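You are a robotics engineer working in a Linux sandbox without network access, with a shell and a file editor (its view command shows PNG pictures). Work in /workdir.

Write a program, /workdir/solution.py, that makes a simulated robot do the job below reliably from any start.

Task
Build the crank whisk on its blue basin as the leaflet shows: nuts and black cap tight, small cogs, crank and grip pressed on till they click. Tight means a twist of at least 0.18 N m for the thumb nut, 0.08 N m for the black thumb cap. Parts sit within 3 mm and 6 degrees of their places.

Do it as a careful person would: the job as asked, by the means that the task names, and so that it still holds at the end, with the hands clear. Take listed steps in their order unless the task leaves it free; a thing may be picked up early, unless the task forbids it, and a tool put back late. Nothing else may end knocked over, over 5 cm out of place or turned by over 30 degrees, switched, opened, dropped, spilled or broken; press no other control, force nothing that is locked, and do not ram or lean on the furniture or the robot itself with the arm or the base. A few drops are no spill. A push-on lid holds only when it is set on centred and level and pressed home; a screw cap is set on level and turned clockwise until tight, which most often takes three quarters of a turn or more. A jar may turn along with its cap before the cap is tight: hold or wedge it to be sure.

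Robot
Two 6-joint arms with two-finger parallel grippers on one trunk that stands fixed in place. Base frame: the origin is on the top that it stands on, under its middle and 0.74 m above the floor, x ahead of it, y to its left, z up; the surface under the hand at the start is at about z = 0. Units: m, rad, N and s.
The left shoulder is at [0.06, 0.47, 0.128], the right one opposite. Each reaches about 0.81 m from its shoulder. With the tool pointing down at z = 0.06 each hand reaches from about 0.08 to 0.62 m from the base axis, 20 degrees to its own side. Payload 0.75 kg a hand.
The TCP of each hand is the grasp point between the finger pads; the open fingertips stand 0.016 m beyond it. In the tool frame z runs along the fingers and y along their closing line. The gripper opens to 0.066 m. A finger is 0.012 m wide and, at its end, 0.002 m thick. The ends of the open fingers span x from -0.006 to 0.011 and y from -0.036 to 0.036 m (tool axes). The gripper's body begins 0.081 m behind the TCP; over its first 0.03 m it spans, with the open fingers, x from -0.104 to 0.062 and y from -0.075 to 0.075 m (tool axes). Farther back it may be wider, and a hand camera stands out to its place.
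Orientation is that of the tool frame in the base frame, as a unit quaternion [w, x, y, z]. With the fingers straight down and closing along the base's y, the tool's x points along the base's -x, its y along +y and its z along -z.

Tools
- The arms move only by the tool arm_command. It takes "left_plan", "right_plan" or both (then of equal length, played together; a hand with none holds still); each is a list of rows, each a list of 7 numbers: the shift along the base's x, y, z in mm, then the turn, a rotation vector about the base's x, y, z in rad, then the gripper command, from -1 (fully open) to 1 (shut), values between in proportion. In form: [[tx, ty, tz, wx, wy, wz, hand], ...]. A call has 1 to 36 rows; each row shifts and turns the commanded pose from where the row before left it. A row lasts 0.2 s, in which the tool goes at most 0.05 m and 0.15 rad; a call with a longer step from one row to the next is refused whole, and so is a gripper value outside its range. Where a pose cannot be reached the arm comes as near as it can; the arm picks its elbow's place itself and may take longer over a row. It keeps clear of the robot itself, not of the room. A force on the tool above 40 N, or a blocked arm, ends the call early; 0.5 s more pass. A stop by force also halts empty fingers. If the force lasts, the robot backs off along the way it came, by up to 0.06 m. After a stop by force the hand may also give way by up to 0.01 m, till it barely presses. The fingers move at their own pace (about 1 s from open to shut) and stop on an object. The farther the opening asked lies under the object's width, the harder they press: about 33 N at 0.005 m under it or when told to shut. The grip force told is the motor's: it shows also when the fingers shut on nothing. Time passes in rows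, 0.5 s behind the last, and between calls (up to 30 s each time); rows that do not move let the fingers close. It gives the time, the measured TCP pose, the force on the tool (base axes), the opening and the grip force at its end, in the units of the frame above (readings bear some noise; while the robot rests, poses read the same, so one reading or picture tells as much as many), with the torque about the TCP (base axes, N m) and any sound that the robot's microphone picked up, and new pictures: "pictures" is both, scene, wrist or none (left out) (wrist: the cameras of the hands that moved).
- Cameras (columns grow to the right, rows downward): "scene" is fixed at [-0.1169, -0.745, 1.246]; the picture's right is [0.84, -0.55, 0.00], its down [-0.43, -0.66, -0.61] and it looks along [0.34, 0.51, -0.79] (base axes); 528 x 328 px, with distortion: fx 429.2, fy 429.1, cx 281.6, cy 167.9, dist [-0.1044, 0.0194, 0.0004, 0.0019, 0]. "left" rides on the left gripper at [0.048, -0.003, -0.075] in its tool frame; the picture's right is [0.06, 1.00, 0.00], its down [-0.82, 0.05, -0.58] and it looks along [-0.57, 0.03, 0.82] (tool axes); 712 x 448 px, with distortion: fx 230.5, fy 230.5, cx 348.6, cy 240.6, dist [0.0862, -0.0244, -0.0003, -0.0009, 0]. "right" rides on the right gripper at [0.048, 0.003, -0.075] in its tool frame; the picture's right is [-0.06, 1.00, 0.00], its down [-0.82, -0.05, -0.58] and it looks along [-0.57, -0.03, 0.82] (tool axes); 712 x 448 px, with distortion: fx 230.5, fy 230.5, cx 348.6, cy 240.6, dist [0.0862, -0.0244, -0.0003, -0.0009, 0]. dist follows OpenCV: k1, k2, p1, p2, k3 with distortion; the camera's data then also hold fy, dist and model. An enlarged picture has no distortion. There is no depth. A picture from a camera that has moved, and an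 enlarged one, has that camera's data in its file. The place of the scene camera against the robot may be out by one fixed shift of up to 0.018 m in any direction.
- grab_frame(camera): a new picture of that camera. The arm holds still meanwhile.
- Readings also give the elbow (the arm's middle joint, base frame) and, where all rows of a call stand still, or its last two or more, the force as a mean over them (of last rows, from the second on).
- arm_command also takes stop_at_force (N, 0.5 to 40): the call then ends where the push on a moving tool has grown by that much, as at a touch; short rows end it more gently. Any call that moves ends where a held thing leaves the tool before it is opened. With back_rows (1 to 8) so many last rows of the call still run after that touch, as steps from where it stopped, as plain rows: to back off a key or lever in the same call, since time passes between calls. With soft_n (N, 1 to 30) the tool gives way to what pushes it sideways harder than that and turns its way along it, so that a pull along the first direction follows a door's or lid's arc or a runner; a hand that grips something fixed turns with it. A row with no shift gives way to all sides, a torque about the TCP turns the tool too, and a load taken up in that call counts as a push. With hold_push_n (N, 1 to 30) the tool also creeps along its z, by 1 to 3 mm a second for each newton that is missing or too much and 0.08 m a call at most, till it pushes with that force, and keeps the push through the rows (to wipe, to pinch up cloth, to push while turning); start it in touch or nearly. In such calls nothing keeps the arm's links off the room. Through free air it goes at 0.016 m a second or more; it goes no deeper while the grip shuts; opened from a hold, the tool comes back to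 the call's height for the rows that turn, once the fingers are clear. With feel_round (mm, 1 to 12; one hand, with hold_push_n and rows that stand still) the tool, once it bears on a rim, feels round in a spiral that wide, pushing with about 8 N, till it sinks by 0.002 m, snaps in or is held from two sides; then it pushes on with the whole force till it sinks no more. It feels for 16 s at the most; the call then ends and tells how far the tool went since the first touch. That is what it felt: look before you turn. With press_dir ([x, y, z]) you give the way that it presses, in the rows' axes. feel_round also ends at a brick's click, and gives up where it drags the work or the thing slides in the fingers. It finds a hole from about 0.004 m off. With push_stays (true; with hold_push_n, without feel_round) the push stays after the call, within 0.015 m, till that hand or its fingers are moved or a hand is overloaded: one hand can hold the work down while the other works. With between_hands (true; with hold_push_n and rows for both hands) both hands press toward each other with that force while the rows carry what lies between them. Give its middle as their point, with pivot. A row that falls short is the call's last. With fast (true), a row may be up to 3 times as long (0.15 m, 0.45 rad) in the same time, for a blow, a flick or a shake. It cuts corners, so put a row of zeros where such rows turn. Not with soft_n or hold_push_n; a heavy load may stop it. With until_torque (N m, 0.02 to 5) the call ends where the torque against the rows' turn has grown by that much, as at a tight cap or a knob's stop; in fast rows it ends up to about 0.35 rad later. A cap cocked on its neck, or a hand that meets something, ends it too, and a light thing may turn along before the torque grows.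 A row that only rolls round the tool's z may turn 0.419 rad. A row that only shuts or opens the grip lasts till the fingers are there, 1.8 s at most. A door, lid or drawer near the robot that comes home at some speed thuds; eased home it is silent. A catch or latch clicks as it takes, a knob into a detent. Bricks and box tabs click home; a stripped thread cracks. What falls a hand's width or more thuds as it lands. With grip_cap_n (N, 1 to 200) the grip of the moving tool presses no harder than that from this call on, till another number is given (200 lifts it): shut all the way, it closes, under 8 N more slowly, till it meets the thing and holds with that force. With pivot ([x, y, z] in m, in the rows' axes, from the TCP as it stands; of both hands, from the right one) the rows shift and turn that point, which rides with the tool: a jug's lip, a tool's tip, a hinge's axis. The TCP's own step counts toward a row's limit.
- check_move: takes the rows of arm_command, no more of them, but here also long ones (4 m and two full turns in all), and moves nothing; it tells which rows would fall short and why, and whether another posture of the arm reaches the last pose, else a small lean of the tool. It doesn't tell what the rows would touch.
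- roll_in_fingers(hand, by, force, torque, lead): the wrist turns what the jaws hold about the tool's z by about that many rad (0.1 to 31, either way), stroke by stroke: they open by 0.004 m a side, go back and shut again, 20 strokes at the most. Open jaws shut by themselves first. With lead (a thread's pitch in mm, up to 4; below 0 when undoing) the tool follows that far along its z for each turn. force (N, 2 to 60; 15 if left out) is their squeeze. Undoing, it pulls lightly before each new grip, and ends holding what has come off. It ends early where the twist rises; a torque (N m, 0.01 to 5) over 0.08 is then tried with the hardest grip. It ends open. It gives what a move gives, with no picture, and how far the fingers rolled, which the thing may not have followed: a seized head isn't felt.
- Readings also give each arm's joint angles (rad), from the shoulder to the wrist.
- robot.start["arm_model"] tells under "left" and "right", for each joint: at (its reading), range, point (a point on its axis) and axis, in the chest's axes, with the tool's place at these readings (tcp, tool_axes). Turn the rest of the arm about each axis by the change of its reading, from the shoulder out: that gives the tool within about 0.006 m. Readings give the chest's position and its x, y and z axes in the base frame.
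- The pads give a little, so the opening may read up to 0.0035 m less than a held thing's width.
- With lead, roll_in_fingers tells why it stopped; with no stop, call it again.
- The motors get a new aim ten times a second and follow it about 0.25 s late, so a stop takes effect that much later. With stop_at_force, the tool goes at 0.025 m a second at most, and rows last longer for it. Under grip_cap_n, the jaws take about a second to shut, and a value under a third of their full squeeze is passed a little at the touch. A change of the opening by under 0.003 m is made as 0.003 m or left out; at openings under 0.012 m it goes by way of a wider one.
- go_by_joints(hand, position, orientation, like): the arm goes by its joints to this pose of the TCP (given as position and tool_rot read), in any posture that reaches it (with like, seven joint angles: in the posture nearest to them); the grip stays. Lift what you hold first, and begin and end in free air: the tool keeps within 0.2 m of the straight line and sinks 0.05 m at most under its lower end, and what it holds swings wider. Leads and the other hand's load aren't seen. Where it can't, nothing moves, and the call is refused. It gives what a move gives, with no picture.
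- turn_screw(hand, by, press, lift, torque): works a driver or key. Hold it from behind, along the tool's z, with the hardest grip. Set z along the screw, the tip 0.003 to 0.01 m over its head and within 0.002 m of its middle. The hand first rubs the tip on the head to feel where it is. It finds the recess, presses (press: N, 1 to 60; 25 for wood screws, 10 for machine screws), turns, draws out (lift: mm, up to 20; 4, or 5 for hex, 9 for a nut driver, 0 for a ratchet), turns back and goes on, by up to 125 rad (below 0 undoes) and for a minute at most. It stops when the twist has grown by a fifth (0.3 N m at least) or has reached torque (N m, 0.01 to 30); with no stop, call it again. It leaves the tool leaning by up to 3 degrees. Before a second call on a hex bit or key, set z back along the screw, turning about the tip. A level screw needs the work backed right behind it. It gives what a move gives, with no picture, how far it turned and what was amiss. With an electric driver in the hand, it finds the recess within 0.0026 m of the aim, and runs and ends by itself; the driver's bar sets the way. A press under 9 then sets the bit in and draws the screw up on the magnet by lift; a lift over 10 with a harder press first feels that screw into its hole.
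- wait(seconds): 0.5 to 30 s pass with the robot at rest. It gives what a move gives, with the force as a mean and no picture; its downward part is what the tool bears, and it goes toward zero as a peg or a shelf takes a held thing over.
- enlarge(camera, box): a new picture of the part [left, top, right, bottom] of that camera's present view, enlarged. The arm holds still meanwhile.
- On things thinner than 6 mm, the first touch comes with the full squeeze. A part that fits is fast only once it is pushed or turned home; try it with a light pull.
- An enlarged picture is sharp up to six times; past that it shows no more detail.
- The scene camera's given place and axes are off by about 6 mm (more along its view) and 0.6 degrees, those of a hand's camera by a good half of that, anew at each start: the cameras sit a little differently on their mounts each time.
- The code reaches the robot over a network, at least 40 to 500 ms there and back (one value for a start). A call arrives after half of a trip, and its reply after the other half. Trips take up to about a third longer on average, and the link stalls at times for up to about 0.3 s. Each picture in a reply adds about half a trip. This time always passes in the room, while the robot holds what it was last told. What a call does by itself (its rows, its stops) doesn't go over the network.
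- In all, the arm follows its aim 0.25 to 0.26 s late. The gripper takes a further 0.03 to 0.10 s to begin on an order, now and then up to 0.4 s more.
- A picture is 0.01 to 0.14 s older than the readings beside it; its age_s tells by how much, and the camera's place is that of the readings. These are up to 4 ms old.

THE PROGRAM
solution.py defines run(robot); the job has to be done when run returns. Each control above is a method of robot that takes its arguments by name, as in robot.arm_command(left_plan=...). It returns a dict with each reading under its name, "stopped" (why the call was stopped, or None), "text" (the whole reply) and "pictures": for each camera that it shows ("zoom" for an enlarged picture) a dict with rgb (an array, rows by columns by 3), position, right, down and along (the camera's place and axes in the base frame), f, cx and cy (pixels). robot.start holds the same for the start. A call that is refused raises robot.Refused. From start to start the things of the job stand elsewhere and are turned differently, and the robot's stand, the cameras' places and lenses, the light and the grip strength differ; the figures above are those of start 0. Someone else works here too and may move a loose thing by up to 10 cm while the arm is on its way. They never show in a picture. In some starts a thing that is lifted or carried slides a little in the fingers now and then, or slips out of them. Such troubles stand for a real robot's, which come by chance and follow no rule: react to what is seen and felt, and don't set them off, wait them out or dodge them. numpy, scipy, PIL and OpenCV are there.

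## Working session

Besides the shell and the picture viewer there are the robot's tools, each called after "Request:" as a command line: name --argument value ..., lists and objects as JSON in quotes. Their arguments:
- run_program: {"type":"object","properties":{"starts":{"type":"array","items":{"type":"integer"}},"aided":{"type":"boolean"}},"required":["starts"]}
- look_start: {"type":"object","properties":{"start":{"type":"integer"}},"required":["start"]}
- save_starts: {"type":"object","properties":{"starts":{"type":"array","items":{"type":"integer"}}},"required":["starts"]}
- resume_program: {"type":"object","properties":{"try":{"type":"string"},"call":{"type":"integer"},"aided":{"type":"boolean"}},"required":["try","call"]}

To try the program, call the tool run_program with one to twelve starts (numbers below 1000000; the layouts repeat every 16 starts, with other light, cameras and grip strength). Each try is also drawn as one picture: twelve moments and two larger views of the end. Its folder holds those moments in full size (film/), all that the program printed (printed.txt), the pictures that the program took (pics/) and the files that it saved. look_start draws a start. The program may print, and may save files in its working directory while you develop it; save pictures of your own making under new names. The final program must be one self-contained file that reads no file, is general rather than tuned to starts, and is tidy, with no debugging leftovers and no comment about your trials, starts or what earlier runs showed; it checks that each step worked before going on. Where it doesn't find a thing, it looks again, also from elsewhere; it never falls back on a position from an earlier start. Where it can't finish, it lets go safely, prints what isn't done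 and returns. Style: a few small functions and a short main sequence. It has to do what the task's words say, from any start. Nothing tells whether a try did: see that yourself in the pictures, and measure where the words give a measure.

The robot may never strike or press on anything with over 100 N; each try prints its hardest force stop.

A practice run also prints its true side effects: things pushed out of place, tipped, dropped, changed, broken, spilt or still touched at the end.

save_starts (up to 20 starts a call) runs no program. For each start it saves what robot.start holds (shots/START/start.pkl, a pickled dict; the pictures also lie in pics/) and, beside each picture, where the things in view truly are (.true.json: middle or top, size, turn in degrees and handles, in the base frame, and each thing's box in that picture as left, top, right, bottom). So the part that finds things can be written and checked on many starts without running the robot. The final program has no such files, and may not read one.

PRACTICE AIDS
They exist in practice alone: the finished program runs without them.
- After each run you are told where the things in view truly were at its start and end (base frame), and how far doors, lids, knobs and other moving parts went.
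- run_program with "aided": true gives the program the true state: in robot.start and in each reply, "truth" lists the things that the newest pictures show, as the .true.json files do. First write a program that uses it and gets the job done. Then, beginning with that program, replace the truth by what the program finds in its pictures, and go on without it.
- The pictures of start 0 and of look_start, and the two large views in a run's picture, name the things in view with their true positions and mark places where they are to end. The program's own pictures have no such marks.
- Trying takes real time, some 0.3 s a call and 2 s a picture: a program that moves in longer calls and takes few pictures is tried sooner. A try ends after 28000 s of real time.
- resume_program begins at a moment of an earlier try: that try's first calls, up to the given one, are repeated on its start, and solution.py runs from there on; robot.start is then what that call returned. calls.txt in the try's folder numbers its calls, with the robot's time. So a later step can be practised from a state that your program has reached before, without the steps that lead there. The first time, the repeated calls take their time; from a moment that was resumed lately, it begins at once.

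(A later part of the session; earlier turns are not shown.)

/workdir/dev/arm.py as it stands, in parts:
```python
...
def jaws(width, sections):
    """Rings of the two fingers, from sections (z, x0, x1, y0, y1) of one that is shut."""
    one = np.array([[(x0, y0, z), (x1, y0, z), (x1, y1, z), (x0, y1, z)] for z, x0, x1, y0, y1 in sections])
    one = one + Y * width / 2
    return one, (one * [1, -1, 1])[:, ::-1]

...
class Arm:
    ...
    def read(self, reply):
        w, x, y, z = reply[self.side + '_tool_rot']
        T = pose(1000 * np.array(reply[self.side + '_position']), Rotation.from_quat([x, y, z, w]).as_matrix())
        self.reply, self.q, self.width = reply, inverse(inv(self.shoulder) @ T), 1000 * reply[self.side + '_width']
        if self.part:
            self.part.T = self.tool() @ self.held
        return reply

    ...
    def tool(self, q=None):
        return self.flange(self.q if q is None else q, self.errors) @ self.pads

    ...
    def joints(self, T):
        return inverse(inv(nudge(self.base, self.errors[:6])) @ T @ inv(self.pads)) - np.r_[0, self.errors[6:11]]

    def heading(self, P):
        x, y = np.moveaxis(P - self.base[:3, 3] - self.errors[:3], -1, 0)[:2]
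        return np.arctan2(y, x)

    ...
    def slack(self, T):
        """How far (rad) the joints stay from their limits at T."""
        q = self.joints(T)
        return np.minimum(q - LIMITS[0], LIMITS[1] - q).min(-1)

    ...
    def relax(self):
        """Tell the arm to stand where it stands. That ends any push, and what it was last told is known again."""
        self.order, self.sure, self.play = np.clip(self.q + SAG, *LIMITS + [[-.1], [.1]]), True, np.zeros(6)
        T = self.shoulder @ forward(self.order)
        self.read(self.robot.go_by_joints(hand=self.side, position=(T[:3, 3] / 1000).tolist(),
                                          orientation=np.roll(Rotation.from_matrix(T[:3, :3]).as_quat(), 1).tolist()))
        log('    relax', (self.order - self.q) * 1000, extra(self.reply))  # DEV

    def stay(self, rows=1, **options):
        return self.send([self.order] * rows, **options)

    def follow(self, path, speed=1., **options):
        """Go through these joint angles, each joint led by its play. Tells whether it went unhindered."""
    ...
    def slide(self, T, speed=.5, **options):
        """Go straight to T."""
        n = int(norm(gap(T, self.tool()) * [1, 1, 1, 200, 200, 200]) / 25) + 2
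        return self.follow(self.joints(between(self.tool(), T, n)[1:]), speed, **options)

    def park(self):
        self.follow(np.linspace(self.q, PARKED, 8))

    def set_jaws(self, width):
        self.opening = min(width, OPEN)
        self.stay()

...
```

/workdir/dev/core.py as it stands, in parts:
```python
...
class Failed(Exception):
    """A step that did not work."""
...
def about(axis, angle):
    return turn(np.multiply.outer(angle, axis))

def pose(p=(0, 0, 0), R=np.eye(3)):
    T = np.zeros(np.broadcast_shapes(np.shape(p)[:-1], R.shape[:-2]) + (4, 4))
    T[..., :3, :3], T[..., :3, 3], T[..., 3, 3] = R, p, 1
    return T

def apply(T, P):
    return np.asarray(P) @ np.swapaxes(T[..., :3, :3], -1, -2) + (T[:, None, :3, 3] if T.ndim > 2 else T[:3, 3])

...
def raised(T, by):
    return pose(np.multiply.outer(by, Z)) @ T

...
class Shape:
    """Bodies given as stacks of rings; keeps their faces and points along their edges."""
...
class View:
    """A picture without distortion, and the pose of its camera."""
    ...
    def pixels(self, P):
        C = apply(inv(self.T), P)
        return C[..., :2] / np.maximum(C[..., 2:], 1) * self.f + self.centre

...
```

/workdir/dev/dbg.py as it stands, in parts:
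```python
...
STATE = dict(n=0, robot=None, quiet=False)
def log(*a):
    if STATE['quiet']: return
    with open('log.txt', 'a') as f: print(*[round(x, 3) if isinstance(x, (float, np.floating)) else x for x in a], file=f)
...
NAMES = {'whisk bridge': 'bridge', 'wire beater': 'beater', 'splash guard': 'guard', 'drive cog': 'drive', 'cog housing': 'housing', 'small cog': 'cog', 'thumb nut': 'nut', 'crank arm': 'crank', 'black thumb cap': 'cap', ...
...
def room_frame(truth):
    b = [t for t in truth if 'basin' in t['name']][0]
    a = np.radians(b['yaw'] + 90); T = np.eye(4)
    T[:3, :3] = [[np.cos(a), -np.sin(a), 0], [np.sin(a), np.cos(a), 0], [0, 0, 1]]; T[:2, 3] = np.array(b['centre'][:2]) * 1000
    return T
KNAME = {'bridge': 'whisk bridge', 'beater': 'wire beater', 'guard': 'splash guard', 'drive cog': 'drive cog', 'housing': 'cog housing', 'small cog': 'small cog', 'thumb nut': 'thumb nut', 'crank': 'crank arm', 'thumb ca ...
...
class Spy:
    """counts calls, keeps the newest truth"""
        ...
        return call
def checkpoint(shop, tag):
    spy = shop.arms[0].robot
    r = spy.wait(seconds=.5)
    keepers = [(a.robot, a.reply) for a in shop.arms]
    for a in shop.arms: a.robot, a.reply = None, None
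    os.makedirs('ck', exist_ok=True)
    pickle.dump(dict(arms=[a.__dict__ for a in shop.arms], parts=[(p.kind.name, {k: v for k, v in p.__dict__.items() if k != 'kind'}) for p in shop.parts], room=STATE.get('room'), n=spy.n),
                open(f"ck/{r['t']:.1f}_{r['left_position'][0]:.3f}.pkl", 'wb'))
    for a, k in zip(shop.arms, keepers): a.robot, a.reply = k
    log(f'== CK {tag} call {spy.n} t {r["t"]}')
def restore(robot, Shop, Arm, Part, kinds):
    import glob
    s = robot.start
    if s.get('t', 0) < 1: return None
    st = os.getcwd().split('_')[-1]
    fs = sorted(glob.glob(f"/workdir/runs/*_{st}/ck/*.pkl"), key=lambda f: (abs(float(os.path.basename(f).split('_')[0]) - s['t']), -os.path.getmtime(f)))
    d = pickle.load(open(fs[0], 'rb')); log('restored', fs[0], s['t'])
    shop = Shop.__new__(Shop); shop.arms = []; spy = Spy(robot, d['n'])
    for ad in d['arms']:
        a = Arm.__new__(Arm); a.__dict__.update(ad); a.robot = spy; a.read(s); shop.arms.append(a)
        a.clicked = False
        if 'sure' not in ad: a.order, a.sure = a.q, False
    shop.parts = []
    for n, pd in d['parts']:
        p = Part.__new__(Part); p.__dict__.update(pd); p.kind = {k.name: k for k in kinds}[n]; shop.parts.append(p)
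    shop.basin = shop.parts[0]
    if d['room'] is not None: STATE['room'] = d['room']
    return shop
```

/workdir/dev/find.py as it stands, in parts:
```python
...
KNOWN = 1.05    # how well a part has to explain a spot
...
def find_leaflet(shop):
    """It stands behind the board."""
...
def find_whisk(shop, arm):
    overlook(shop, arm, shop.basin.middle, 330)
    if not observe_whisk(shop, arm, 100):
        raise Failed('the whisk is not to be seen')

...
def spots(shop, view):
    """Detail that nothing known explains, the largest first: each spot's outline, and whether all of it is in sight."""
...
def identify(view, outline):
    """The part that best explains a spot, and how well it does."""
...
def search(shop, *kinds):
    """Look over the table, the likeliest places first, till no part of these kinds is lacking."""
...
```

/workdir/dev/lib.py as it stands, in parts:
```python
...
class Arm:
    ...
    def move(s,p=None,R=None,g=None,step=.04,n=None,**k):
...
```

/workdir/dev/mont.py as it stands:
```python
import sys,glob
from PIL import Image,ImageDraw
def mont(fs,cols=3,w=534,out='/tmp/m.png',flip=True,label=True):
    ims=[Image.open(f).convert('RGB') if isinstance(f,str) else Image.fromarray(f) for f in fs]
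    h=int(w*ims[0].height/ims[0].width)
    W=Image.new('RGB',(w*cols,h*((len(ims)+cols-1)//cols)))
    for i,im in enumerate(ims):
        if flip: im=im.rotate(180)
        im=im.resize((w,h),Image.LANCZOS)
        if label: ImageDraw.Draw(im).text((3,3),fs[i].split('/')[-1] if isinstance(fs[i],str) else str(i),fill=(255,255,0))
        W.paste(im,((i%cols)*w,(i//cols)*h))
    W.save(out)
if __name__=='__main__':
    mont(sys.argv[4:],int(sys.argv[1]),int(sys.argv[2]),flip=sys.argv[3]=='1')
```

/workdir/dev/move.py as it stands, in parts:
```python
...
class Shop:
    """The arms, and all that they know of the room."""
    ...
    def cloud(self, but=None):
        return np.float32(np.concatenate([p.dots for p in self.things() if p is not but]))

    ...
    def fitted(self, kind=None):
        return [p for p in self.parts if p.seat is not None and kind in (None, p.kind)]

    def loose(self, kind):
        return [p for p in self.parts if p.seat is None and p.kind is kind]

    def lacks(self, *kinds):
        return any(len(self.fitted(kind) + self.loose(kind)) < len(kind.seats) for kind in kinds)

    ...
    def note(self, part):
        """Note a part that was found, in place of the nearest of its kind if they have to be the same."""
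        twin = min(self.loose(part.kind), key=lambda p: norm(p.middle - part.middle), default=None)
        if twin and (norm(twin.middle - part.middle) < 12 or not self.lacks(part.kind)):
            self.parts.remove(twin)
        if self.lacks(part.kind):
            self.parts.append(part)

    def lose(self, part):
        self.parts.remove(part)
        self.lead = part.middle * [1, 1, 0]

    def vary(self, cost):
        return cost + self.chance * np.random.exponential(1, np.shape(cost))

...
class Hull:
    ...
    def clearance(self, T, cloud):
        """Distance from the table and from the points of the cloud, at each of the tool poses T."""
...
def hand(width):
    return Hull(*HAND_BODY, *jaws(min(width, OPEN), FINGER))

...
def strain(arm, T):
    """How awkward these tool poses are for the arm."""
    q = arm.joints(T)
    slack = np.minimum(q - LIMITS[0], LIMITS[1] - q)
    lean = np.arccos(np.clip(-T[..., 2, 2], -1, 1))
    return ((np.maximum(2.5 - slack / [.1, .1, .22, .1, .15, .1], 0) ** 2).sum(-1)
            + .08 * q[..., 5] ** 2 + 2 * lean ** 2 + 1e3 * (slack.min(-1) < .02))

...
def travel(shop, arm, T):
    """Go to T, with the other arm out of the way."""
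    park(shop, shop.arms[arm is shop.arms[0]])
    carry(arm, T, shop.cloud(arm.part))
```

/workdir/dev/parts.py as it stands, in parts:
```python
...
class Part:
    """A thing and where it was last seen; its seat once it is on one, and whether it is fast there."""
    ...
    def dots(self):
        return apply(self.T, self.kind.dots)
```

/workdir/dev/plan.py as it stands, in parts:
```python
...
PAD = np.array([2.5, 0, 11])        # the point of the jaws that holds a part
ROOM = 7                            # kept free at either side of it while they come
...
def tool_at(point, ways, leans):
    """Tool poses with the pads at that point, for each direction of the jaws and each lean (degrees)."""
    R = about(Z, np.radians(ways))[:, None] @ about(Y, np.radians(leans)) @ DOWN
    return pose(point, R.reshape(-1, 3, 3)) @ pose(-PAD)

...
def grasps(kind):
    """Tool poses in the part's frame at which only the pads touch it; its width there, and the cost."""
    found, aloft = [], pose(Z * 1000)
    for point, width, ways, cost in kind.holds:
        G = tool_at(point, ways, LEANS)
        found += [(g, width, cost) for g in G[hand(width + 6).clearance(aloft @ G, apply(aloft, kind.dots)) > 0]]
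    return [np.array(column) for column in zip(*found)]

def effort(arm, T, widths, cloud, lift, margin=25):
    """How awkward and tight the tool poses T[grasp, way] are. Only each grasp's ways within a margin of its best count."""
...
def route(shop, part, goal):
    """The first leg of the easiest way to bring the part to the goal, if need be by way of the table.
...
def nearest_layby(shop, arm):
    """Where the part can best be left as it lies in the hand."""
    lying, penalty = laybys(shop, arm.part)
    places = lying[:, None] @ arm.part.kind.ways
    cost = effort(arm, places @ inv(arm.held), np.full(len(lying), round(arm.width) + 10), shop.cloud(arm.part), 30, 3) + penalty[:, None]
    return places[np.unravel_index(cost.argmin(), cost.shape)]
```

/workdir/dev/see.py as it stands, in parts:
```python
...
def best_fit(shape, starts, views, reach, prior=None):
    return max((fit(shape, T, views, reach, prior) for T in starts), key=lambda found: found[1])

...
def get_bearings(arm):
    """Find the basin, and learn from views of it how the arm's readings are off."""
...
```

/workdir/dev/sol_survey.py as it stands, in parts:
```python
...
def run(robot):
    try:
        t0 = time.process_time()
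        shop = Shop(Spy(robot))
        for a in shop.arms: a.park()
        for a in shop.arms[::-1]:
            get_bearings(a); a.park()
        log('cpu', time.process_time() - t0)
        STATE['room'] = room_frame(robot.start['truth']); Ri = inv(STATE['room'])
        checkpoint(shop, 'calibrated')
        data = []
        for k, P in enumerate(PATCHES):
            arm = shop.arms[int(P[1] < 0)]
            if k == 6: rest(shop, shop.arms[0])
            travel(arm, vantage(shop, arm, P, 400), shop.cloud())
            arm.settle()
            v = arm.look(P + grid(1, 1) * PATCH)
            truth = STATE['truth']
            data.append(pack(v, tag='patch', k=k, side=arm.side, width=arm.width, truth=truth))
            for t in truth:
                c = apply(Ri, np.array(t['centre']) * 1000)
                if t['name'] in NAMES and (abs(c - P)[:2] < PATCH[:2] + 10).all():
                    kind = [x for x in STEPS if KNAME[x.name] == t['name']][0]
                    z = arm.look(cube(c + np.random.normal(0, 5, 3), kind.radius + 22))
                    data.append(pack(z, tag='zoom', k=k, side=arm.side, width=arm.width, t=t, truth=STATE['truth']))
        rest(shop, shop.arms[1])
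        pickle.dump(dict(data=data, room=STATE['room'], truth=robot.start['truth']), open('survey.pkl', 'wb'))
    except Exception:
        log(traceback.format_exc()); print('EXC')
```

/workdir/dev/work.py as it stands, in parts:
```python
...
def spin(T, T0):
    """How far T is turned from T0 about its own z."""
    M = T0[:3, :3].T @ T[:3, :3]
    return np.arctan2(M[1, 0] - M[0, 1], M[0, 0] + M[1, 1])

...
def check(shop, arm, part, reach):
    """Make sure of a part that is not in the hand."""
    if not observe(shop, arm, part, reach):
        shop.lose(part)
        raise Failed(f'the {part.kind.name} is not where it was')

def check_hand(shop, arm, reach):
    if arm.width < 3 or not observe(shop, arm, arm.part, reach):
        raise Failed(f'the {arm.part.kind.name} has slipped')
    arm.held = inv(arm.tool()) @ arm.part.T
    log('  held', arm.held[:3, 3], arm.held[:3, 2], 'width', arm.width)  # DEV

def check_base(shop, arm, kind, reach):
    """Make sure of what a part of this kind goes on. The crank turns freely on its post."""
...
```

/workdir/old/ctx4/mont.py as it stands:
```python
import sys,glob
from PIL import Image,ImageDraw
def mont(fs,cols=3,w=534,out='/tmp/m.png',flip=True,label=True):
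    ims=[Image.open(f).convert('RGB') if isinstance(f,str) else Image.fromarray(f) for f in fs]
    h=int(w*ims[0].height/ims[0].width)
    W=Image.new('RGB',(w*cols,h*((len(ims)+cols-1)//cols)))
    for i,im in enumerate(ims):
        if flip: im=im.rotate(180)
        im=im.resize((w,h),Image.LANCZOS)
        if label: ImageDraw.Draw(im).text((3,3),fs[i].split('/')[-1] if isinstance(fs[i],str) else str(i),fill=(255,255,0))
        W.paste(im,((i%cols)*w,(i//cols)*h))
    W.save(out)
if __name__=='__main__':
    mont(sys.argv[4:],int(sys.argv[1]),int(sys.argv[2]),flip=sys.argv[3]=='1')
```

```bash
cd /workdir/dev; cat > act.py <<'EOF'
from plan import *  # DEV

# ---------------------------------------------------------------- fine moves

def aim(arm, held, goal, above, tolerance, span=10):
    """Stand so that a dip of the shoulder brings the pose `held`, which rides with the tool, down to the goal.

    The big joints stick and jump by millimetres, so the wrist makes up for what they leave."""
    def miss(q):
        return gap(arm.tool(q) @ held, goal)[..., [0, 1, 2, 5]] * [1, 1, 1, span]

    ideal, free, lever = arm.joints(goal @ inv(held)), np.r_[[SHOULDER], WRIST], arm.lever(arm.tool())
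    for k in range(9):
        dipped = np.where(abs(ideal - arm.q) > [2.5 / lever, 9, .01, 9, 9, 9], ideal, arm.q)
        for _ in range(3):
            J = (miss(dipped + 1e-4 * free) - miss(dipped)).T * 1e4
            dipped -= np.linalg.solve(J.T @ J + 25 * np.eye(4), J.T @ miss(dipped)) @ free
        rise = (dipped[1] - arm.q[1]) * lever - above
        level = abs(rise) < 1.2 + above / 6 + k / 8
        left = norm(miss(np.r_[arm.q[0], dipped[1], arm.q[2:]])[[0, 1, 3]])
        if level and left < tolerance * (1 + k / 8) or k == 8:
            break
        arm.follow([np.r_[dipped[0], arm.q[1] + (not level) * rise / lever, dipped[2:]]], .3)
    log('    aim', k, left, 'above', miss(arm.q)[2])  # DEV

def dip(arm, by):
    """Lower the tool by the shoulder alone."""
    arm.follow([arm.q + SHOULDER * by / arm.lever(arm.tool())], .1)

def lead(arm):
    """How far (mrad) the shoulder is held back from its command: over 2, the tool bears on something."""
    return 1000 * (arm.order - arm.q)[1]

def wiggle(arm, goal, radius, span):
    """Circle the held part about the goal's axis by the wrist alone, so that the arm keeps bearing down."""
    def miss(q):
        return gap(arm.tool(q) @ arm.held, goal)[..., [0, 1, 5]] * [1, 1, span]

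    J = (miss(arm.q + 1e-4 * WRIST) - miss(arm.q)).T * 1e4
    t = np.linspace(0, 4 * np.pi, 17)
    circle = radius * np.c_[np.cos(t), np.sin(t), np.sin(1.5 * t) * .7] * (t < t[-1])[:, None]
    path = arm.q + np.linalg.solve(J.T @ J + 25 * np.eye(3), J.T @ (circle - np.clip(miss(arm.q), -2, 2)).T).T @ WRIST
    arm.follow(path, .12)

# ---------------------------------------------------------------- taking and setting down

def come_to(shop, arm, part, G, opening):
    """Bring the open jaws to the pose G on the part."""
    arm.opening, planned = min(opening, OPEN), part.T @ G @ pose(PAD)

    def grasp():
        now = part.T @ G @ pose(PAD)
        if norm(gap(now, planned)[3:5]) > .16:
            raise Failed(f'the {part.kind.name} lies otherwise than it seemed')
        return pose(now[:3, 3], about(Z, gap(now, planned)[5]) @ planned[:3, :3]) @ pose(-PAD)

    travel(shop, arm, grasp() @ pose(Z * -40))
    for reach, back in ((12, 22), (2, 2)):
        if part.seat is not None:
            check_base(shop, arm, part.kind, 4)
        check(shop, arm, part, reach if part.seat is None else 2)
        arm.slide(grasp() @ pose(Z * -back), .4)
    aim(arm, pose(PAD), grasp() @ pose(PAD), 0, 1.3, part.kind.radius / 2)

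def take(shop, arm, part, G, width):
    come_to(shop, arm, part, G, width + 2 * ROOM)
    held = inv(arm.tool()) @ part.T
    arm.set_jaws(0)
    log('  width', arm.width, arm.reply[arm.side + '_grasp_force'], 'held0', held[:3, 3])  # DEV
    if abs(arm.width - width + 2) > 4:
        raise Failed(f'the {part.kind.name} is not well in the hand')
    arm.part, arm.held, arm.clicked = part, held, False
    arm.slide(raised(arm.tool(), 30), .4)
    check_hand(shop, arm, 4)

def let_go(arm):
    arm.part = None
    arm.set_jaws(max(arm.width + 10, 15))
    arm.relax()
    arm.slide(arm.tool() @ pose(Z * -35), .4)

def put_down(shop, arm, place):
    """Leave the held part on the table. How it then lies has to be seen anew."""
    part = arm.part
    travel(shop, arm, raised(place, 20) @ inv(arm.held))
    arm.slide(raised(place, 7) @ inv(arm.held), .3)
    for _ in range(4):
        if lead(arm) < 2:
            dip(arm, 4)
    log('  put down', gap(part.T, place) * [1, 1, 1, 57, 57, 57], lead(arm))  # DEV
    let_go(arm)
    shop.lose(part)

def lower(arm, goal, span):
    """Let the held part down over its pin. Tells whether it came to rest in its place.

    Where it catches, it is wiggled, or lifted and tried a little to one side."""
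    kind, catches, lowest, bias = arm.part.kind, 0, np.inf, 0 * X
    for _ in range(60):
        height = (arm.part.T - goal)[2, 3]
        if height < lowest - 3:
            catches, lowest = 0, height
        bears = lead(arm) > 2 + 2 * (catches % 2)
        log('  lower', catches, gap(arm.part.T, goal) * [1, 1, 1, 57, 57, 57], 'lead', ((arm.order - arm.q) * 1000).round())  # DEV
        if height < kind.rest + 2.5 * bears or catches == 8:
            return catches < 8
        catches += bears
        if bears and catches % 2:
            wiggle(arm, goal, .7 + .2 * catches, span)
        elif bears:
            arm.relax()
            bias = about(Z, 1.2 * catches) @ X * 1.2
            aim(arm, arm.held, pose(bias + height * Z) @ goal, 4, .7, span)
        else:
            if kind.rest + 5 < height < kind.narrow - 8 and not catches:
                aim(arm, arm.held, pose(bias + (height - 4) * Z) @ goal, 4, 1.2, span)
            dip(arm, 4)
    return False

def set_on(shop, arm, seat):
    """Bring the held part over its seat and let it down there."""
    part = arm.part
    kind, span = part.kind, part.kind.radius * (not part.kind.round) + 10

    def over(height, aside=0):
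        return shop.place(kind, seat) @ pose([aside, 0, height])

    top = max(p.dots[:, 2].max() for p in shop.fitted()) - over(0)[2, 3]
    travel(shop, arm, over(max(top + 10, kind.clear), kind.aside) @ inv(arm.held))
    for reach, T in ((6, lambda: over(kind.clear, kind.aside)),):
        pass
    check_hand(shop, arm, 4)
    check_base(shop, arm, kind, 6)
    arm.slide(over(kind.clear, kind.aside) @ inv(arm.held), .5)
    for _ in range(3):
        arm.slide(over(kind.narrow + 8) @ inv(arm.held), .3)
        check_hand(shop, arm, 2)
        check_base(shop, arm, kind, 3)
        aim(arm, arm.held, over(kind.narrow), 5, .7, span)
        if lower(arm, over(0), span):
            if not arm.clicked:
                check_hand(shop, arm, 3)
            log('  on', gap(part.T, over(0)) * [1, 1, 1, 57, 57, 57])  # DEV
            if arm.clicked or (part.T - over(0))[2, 3] < kind.rest + 4:
                return
        arm.relax()
        arm.slide(raised(arm.tool(), (over(kind.narrow + 10) - part.T)[2, 3]), .3)
        check_hand(shop, arm, 4)
    raise Failed(f'the {kind.name} does not go on')

def height_on(shop, arm, part, seat):
    """Look at a part on its seat. Gives how far it still has to go down."""
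    check_base(shop, arm, part.kind, 6)
    check(shop, arm, part, 4)
    off = gap(part.T, shop.place(part.kind, seat))
    log('  seated', off * [1, 1, 1, 57, 57, 57], 'basin', gap(shop.basin.T, pose(Z * 12))[[0, 1, 5]] * [1, 1, 57])  # DEV
    if norm(off[:2]) > 3 or off[2] > part.kind.rest + 3 or norm(off[3:5]) > .15:
        part.seat = None
        raise Failed(f'the {part.kind.name} is not in its place')
    return off[2]

def bring(shop, kind, seat):
    """Bring a part of this kind onto the seat, by way of the table where it cannot go there at once."""
    for _ in range(5):
        if not shop.loose(kind):
            search(shop, kind)
        if not shop.loose(kind):
            raise Failed(f'no {kind.name} is to be found')
        goal = shop.place(kind, seat)
        (cost, arm, G, width, place, direct), part = min(((route(shop, p, goal), p) for p in shop.loose(kind)), key=lambda r: r[0][0])
        if cost > 1e3:
            shop.lose(part)
            raise Failed(f'the {kind.name} cannot be taken as it lies')
        take(shop, arm, part, G, width)
        place = place @ pose(R=about(Z, spin(G @ arm.held, pose()) * kind.round))
        if direct:
            set_on(shop, arm, seat @ inv(goal) @ place)
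            part.fast = arm.clicked or not (kind.crown or kind.torque)
            let_go(arm)
            part.T, part.seat = raised(shop.place(kind, seat @ inv(goal) @ place), kind.rest * (not part.fast)), seat
            height = height_on(shop, arm, part, seat)
            part.T = raised(shop.place(kind, seat @ inv(goal) @ place), height * (not part.fast))
            return part
        put_down(shop, arm, place)
        search(shop, kind)
    raise Failed(f'the {kind.name} does not come to lie well')

# ---------------------------------------------------------------- pressing and screwing

def press(shop, part):
    """Push the part down with both fingertips till it clicks."""
    kind, (top, width) = part.kind, part.kind.crown
    G = tool_at(Z * (top + 8), ANY_WAY, np.arange(-25, 26, 5))[None]
    cost = shop.vary(np.array([effort(arm, part.T @ G, np.array([width]), shop.cloud(part), 35) for arm in shop.arms]))
    a, _, k = np.unravel_index(np.argmin(cost + 30 * (1 + G[..., 2, 2])), cost.shape)
    arm = shop.arms[a]
    log('PRESS', kind.name, arm.side, G[0, k, :3, 2], cost[a, 0, k])  # DEV
    come_to(shop, arm, part, G[0, k], width)
    arm.clicked = False
    for force in (12, 22, 30):
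        if not arm.clicked:
            arm.stay(7, hold_push_n=force, press_dir=[0, 0, -1])
            log('  press', force, arm.clicked, arm.reply[arm.side + '_force'], (inv(part.T) @ arm.tool() @ pose(PAD))[:3, 3])  # DEV
    arm.relax()
    arm.slide(arm.tool() @ pose(Z * -35), .4)
    part.T = raised(part.T, (shop.place(kind, part.seat) - part.T)[2, 3] * arm.clicked)
    if height_on(shop, arm, part, part.seat) > (3 if arm.clicked else 1.2):
        raise Failed(f'the {kind.name} does not click home')
    part.T[:3, 3] = shop.place(kind, part.seat)[:3, 3]

def strokes(shop, part):
    """The arm that can turn the part best, and the tool's poses over one stroke, counted from the part's foot."""
    (point, width, *_), options = part.kind.holds[0], []
    for arm in shop.arms:
        for lean in np.radians([0, 6, 9, 12, 15, 18, 22]):
            swings = np.linspace(2.5, -2.5, 41)
            G = pose(point, about(Z, arm.heading(part.middle) + swings) @ about(Y, -lean) @ DOWN) @ pose(Z * -PAD[2])
            T = pose(part.T[:3, 3]) @ G
            good = (arm.slack(T) > .2) & (hand(width + 8).clearance(T, shop.cloud(part)) > 1)
            reach = int(np.cumprod(good[20:] & good[20::-1]).sum())
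            options.append((shop.vary(reach - 12 * lean), arm, G[21 - reach:20 + reach]))
    return max(options, key=lambda option: option[0])[1:]

def twist(arm, torque):
    """Roll the hand on in small steps. Tells whether the part then holds well over that torque."""
    arm.relax()
    for _ in range(14):
        arm.follow([arm.q + ROLL * .025], .2)
        log('    twist', arm.q[5], (arm.order - arm.q)[5], arm.reply[arm.side + '_wrist_torque'])  # DEV
        if arm.reply[arm.side + '_wrist_torque'][2] > 2 * torque + .08:
            return True
    return False

def tighten(shop, part):
    """Turn the part clockwise, stroke by stroke, till it is tight."""
    arm, G = strokes(shop, part)
    kind, width, upright = part.kind, part.kind.holds[0][1], G[0, 2, 2] < -.9999
    log('TIGHTEN', arm.side, len(G), G[0, :3, 2])  # DEV
    come_to(shop, arm, part, inv(part.T) @ pose(part.T[:3, 3]) @ G[0], width + 2 * ROOM)
    for _ in range(30):
        aim(arm, pose(Z * PAD[2]), pose(part.T[:3, 3]) @ G[0] @ pose(Z * PAD[2]), 0, .8, 1)
        arm.relax()
        arm.set_jaws(0)
        path = arm.joints(pose(part.T[:3, 3]) @ G)
        path = arm.q + (path - path[0]) * (ROLL if upright else 1)
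        tight = not arm.follow(path, .35 if upright else .8, until_torque=kind.torque + .03) and twist(arm, kind.torque)
        log('  stroke', arm.q[5], arm.width, (arm.q - path[-1]) * 1000, arm.reply[arm.side + '_wrist_torque'])  # DEV
        arm.set_jaws(width + 10)
        arm.relax()
        arm.follow(path[:np.argmin(norm(path - arm.q, axis=1)) + 1][::-1])
        if height_on(shop, arm, part, part.seat) < 2.5 and tight:
            return let_go(arm)
    raise Failed(f'the {kind.name} does not get tight')

def align_crank(shop):
    """Bring the crank back along the bridge: the jaws close in on its grip from both sides."""
    crank, = shop.fitted(CRANK)
    G = tool_at(GRIP.seats[0][:3, 3] + Z * 29, [180], [-12])[0]
    arm = min(shop.arms, key=lambda arm: strain(arm, crank.T @ G))
    arm.opening = OPEN
    travel(shop, arm, raised(crank.T @ G, 35))
    for _ in range(12):
        check_base(shop, arm, GRIP, 6)
        off = spin(crank.T, shop.place(CRANK, crank.seat))
        log('CRANK off', off * 57, arm.side, arm.q)  # DEV
        if abs(off) < .045:
            return
        crank.T = crank.T @ pose(R=about(Z, -np.clip(off, -.22, .22)))
        for height in (35, 2):
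            arm.slide(raised(crank.T @ G, height), .3)
        aim(arm, pose(PAD), crank.T @ G @ pose(PAD), 0, .8)
        arm.set_jaws(0)
        arm.set_jaws(OPEN)
        arm.slide(raised(crank.T @ G, 35))
    raise Failed('the crank does not stay along the bridge')
EOF
python - <<'EOF'
s=open('act.py').read()
s=s.replace("""    for reach, T in ((6, lambda: over(kind.clear, kind.aside)),):
        pass
""","")
open('act.py','w').write(s)
EOF
cat > main.py <<'EOF'
from act import *  # DEV

# ---------------------------------------------------------------- the job

def get_ready(shop):
    for arm in shop.arms:
        arm.park()
    for arm in shop.arms[::-1]:
        get_bearings(arm)
        arm.park()
    find_leaflet(shop)
    checkpoint(shop, 'calibrated')  # DEV

def install(shop, kind, seat):
    """Put a part of this kind on the seat, unless one is there, and make it fast."""
    part = next((p for p in shop.fitted(kind) if np.allclose(p.seat, seat)), None) or bring(shop, kind, seat)
    if not part.fast:
        checkpoint(shop, 'set ' + kind.name)  # DEV
        (tighten if kind.torque else press)(shop, part)
        part.fast = True

def recover(shop):
    """After a mishap: make sure of the whisk, and get both hands empty and clear."""
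    busy = max(shop.arms, key=lambda arm: norm(arm.q - PARKED))
    busy.relax()
    busy.stay(4)
    if busy.part and busy.width < 3:
        shop.lose(busy.part)
        busy.part = None
    if not busy.part:
        let_go(busy)
    find_whisk(shop, busy)
    if busy.part:
        put_down(shop, busy, nearest_layby(shop, busy))

def persist(robot, shop, step, *args):
    """Do a step; after a mishap, put things right and try again a little differently."""
    for attempt in range(8):
        shop.chance = min(attempt, 4)
        try:
            if attempt:
                recover(shop)
            return step(shop, *args)
        except (Failed, robot.Refused) as mishap:
            why = mishap
            log('FAILED', step.__name__, why, shop.arms[0].robot.t, 'call', shop.arms[0].robot.n)  # DEV
    raise Failed(why)
EOF
cat > dbg.py.new <<'EOF'
EOF
rm dbg.py.new; python - <<'EOF'
s=open('dbg.py').read()
a=s.index('def checkpoint')
s=s[:a]+'''def checkpoint(shop, tag):
    spy = shop.arms[0].robot
    if 'start_truth' in STATE and 'room' not in STATE: STATE['room'] = room_frame(STATE['start_truth'])
    r = spy.wait(seconds=.5)
    arms = [{k: v for k, v in a.__dict__.items() if k not in ('robot', 'reply', 'part', 'lens')} for a in shop.arms]
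    os.makedirs('ck', exist_ok=True)
    pickle.dump(dict(arms=arms, lens=[dict(a.lens, rgb=np.zeros(a.lens['rgb'].shape[:2] + (0,))) for a in shop.arms], lead=shop.lead,
                     parts=[(p.kind.name, {k: v for k, v in p.__dict__.items() if k != 'kind'}) for p in shop.parts], room=STATE.get('room'), n=spy.n),
                open(f"ck/{r['t']:.1f}_{spy.n}.pkl", 'wb'))
    log(f'== CK {tag} call {spy.n} t {r["t"]}')
def unpickle(f, g, spy=None):
    d = pickle.load(open(f, 'rb')); kinds = {k.name: k for k in g.values() if isinstance(k, g['Kind'])}
    shop = g['Shop'].__new__(g['Shop']); shop.arms, shop.parts, shop.lead, shop.chance = [], [], d['lead'], 0
    for ad, lens in zip(d['arms'], d['lens']):
        a = g['Arm'].__new__(g['Arm']); a.__dict__.update(ad); a.robot, a.part, a.lens, a.clicked = spy, None, lens, False; shop.arms.append(a)
        if spy: a.read(spy.start)
    for n, pd in d['parts']:
        p = g['Part'].__new__(g['Part']); p.__dict__.update(pd); p.kind = kinds[n]; shop.parts.append(p)
    shop.basin, shop.leaflet = shop.parts[:2]
    if d['room'] is not None: STATE['room'] = d['room']
    if spy: spy.n = d['n']
    return shop
def restore(robot, g):
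    import glob
    s = robot.start
    if s.get('t', 0) < 1: return None
    st = os.getcwd().split('_')[-1]
    fs = sorted(glob.glob(f"/workdir/runs/*_{st}/ck/*.pkl"), key=lambda f: (round(abs(float(os.path.basename(f).split('_')[0]) - s['t']), 1), -os.path.getmtime(f)))
    log('restored', fs[0], s['t'])
    return unpickle(fs[0], g, Spy(robot))
'''
open('dbg.py','w').write(s)
EOF
cat > sol_dev.py <<'EOF'
import sys; sys.path.insert(0, '/workdir/dev')
import main
from main import *
import traceback
def run(robot):
    if robot.start.get('truth') and robot.start.get('t', 0) < 1: STATE['start_truth'] = robot.start['truth']
    try:
        shop = restore(robot, vars(main))
        if not shop:
            shop = Shop(Spy(robot))
            get_ready(shop)
        if len(shop.parts) == 3:
            persist(robot, shop, search, *STEPS)
            checkpoint(shop, 'searched')
        for kind in STEPS:
            for seat in kind.seats:
                if not any(np.allclose(p.seat, seat) and p.fast for p in shop.fitted(kind)):
                    log('INSTALL', kind.name, seat[:3, 3])
                    persist(robot, shop, install, kind, seat)
                    checkpoint(shop, 'done ' + kind.name)
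            if shop.fitted(GRIP):
                persist(robot, shop, align_crank)
        for arm in shop.arms:
            park(shop, arm)
        log('ALL DONE', shop.arms[0].robot.t)
    except Exception:
        log('GAVE UP', traceback.format_exc()); print('gave up')
EOF
cat > sv.py <<'EOF'
import sys; sys.path.insert(0,'/workdir/dev')
import main
from main import *
import glob
from mont import mont
STATE['quiet']=True
RUNS={int(d.split('start')[1]):d for d in glob.glob('/workdir/runs/029_*')+glob.glob('/workdir/runs/030_*')}
def load(pattern): return unpickle(sorted(glob.glob(pattern), key=os.path.getmtime)[-1], vars(main))
def unpack(d):
    v=View(cv2.imdecode(d['png'],1),d['f'],d['centre'],d['T'],[(Shape(*jaws(d['width'],FINGER_HULL),spacing=20),d['tool'])]); v.q=d['q']; return v
def old_shop(st):
    d = pickle.load(open(glob.glob(RUNS[st]+'/ck/*.pkl')[0], 'rb')); shop = Shop.__new__(Shop); shop.arms = []; shop.chance=0
    for ad in d['arms']:
        a = Arm.__new__(Arm); a.__dict__.update(ad); a.part=None; a.opening=OPEN; shop.arms.append(a)
    shop.basin, shop.leaflet = Part(BASIN, pose(Z * BOARD_TOP), pose()), Part(LEAFLET, pose([283, -270, 0]))
    shop.parts = [shop.basin, shop.leaflet, Part(STANDS, pose(Z * BOARD_TOP))]
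    return shop
def survey(st):
    S=pickle.load(open(RUNS[st]+'/survey.pkl','rb')); shop=old_shop(st)
    T0=shop.leaflet.T; shop.leaflet.T=best_fit(LEAFLET.shape,pose(np.outer(np.arange(-80,81,16),Y))@T0,[unpack(d) for d in S['data'] if d['tag']=='patch' and d['k'] in (7,8)],8,lambda T: gap(T,T0)/[10,200,2,.01,.01,.03])[0]
    Ri=inv(S['room']); things={}
    for tr in [S['truth']]+[d['truth'] for d in S['data']]:
        for t in tr:
            if t['name'] in NAMES:
                c=apply(Ri,np.array(t['centre'])*1000)
                if not any(k[0]==t['name'] and norm(c-things[k][1])<25 for k in things): things[(t['name'],len(things))]=([x for x in STEPS if KNAME[x.name]==t['name']][0],c,t)
    return shop,S['data'],list(things.values())
EOF
cat > /tmp/t5.py <<'EOF'
from sv import *
import time
out={}
for st in [int(a) for a in sys.argv[1:]]:
    shop,data,things=survey(st); t0=time.time()
    Ri=inv(pickle.load(open(RUNS[st]+'/survey.pkl','rb'))['room'])
    for d in data:
        v=unpack(d)
        if d['tag']=='patch': pv=v; continue
        c=apply(Ri,np.array(d['t']['centre'])*1000); t=d['t']
        if any(norm(p.middle-c)<15 for p in shop.parts): continue
        O=[o for o,w in spots(shop,pv) if w and cv2.pointPolygonTest(np.int32(pv.pixels(o)),tuple(map(float,pv.pixels(c))),True)>-8]
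        if not O: continue
        s,p=identify(v,O[0])
        if s>KNOWN: shop.note(p)
    print(st,[k.name for k in STEPS if shop.lacks(k)],round(time.time()-t0),flush=True)
    pickle.dump([(p.kind.name,p.T) for p in shop.parts],open(f'/tmp/found{st}.pkl','wb'))
EOF
cd /workdir; dev/py /tmp/t5.py 16 17 18 19 20 21 22 23 > /tmp/o1.txt 2>&1 & cd /workdir; dev/py /tmp/t5.py 24 25 26 43 28 29 30 31; wait; cat /tmp/o1.txt
```

```text
24 ['beater', 'bridge', 'guard'] 19
25 ['bridge'] 23
26 ['bridge', 'housing', 'guard'] 24
43 ['beater', 'bridge'] 21
28 ['beater', 'bridge'] 19
29 ['beater', 'bridge', 'housing', 'guard'] 25
30 ['bridge', 'guard'] 33
31 ['bridge', 'housing', 'guard'] 19
16 ['bridge', 'guard'] 24
17 ['bridge'] 23
18 ['bridge', 'housing'] 20
19 ['beater', 'bridge'] 26
20 ['bridge'] 26
21 ['bridge', 'guard'] 31
22 ['bridge', 'guard'] 26
23 ['bridge', 'thumb cap', 'guard'] 28
```

```bash
cd /workdir; sed "s/checkpoint(shop, 'searched')/checkpoint(shop, 'searched'); return/" dev/sol_dev.py > solution.py
dev/py -c "import main; print([ (k.name,len(main.grasps(k)[0]), len(k.postures)) for k in main.STEPS])"
```

```text
[('beater', 69, 3), ('bridge', 184, 8), ('thumb nut', 96, 4), ('small cog', 71, 4), ('drive cog', 79, 3), ('housing', 48, 6), ('crank', 673, 8), ('grip', 48, 3), ('thumb cap', 96, 3), ('guard', 178, 6)]
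```

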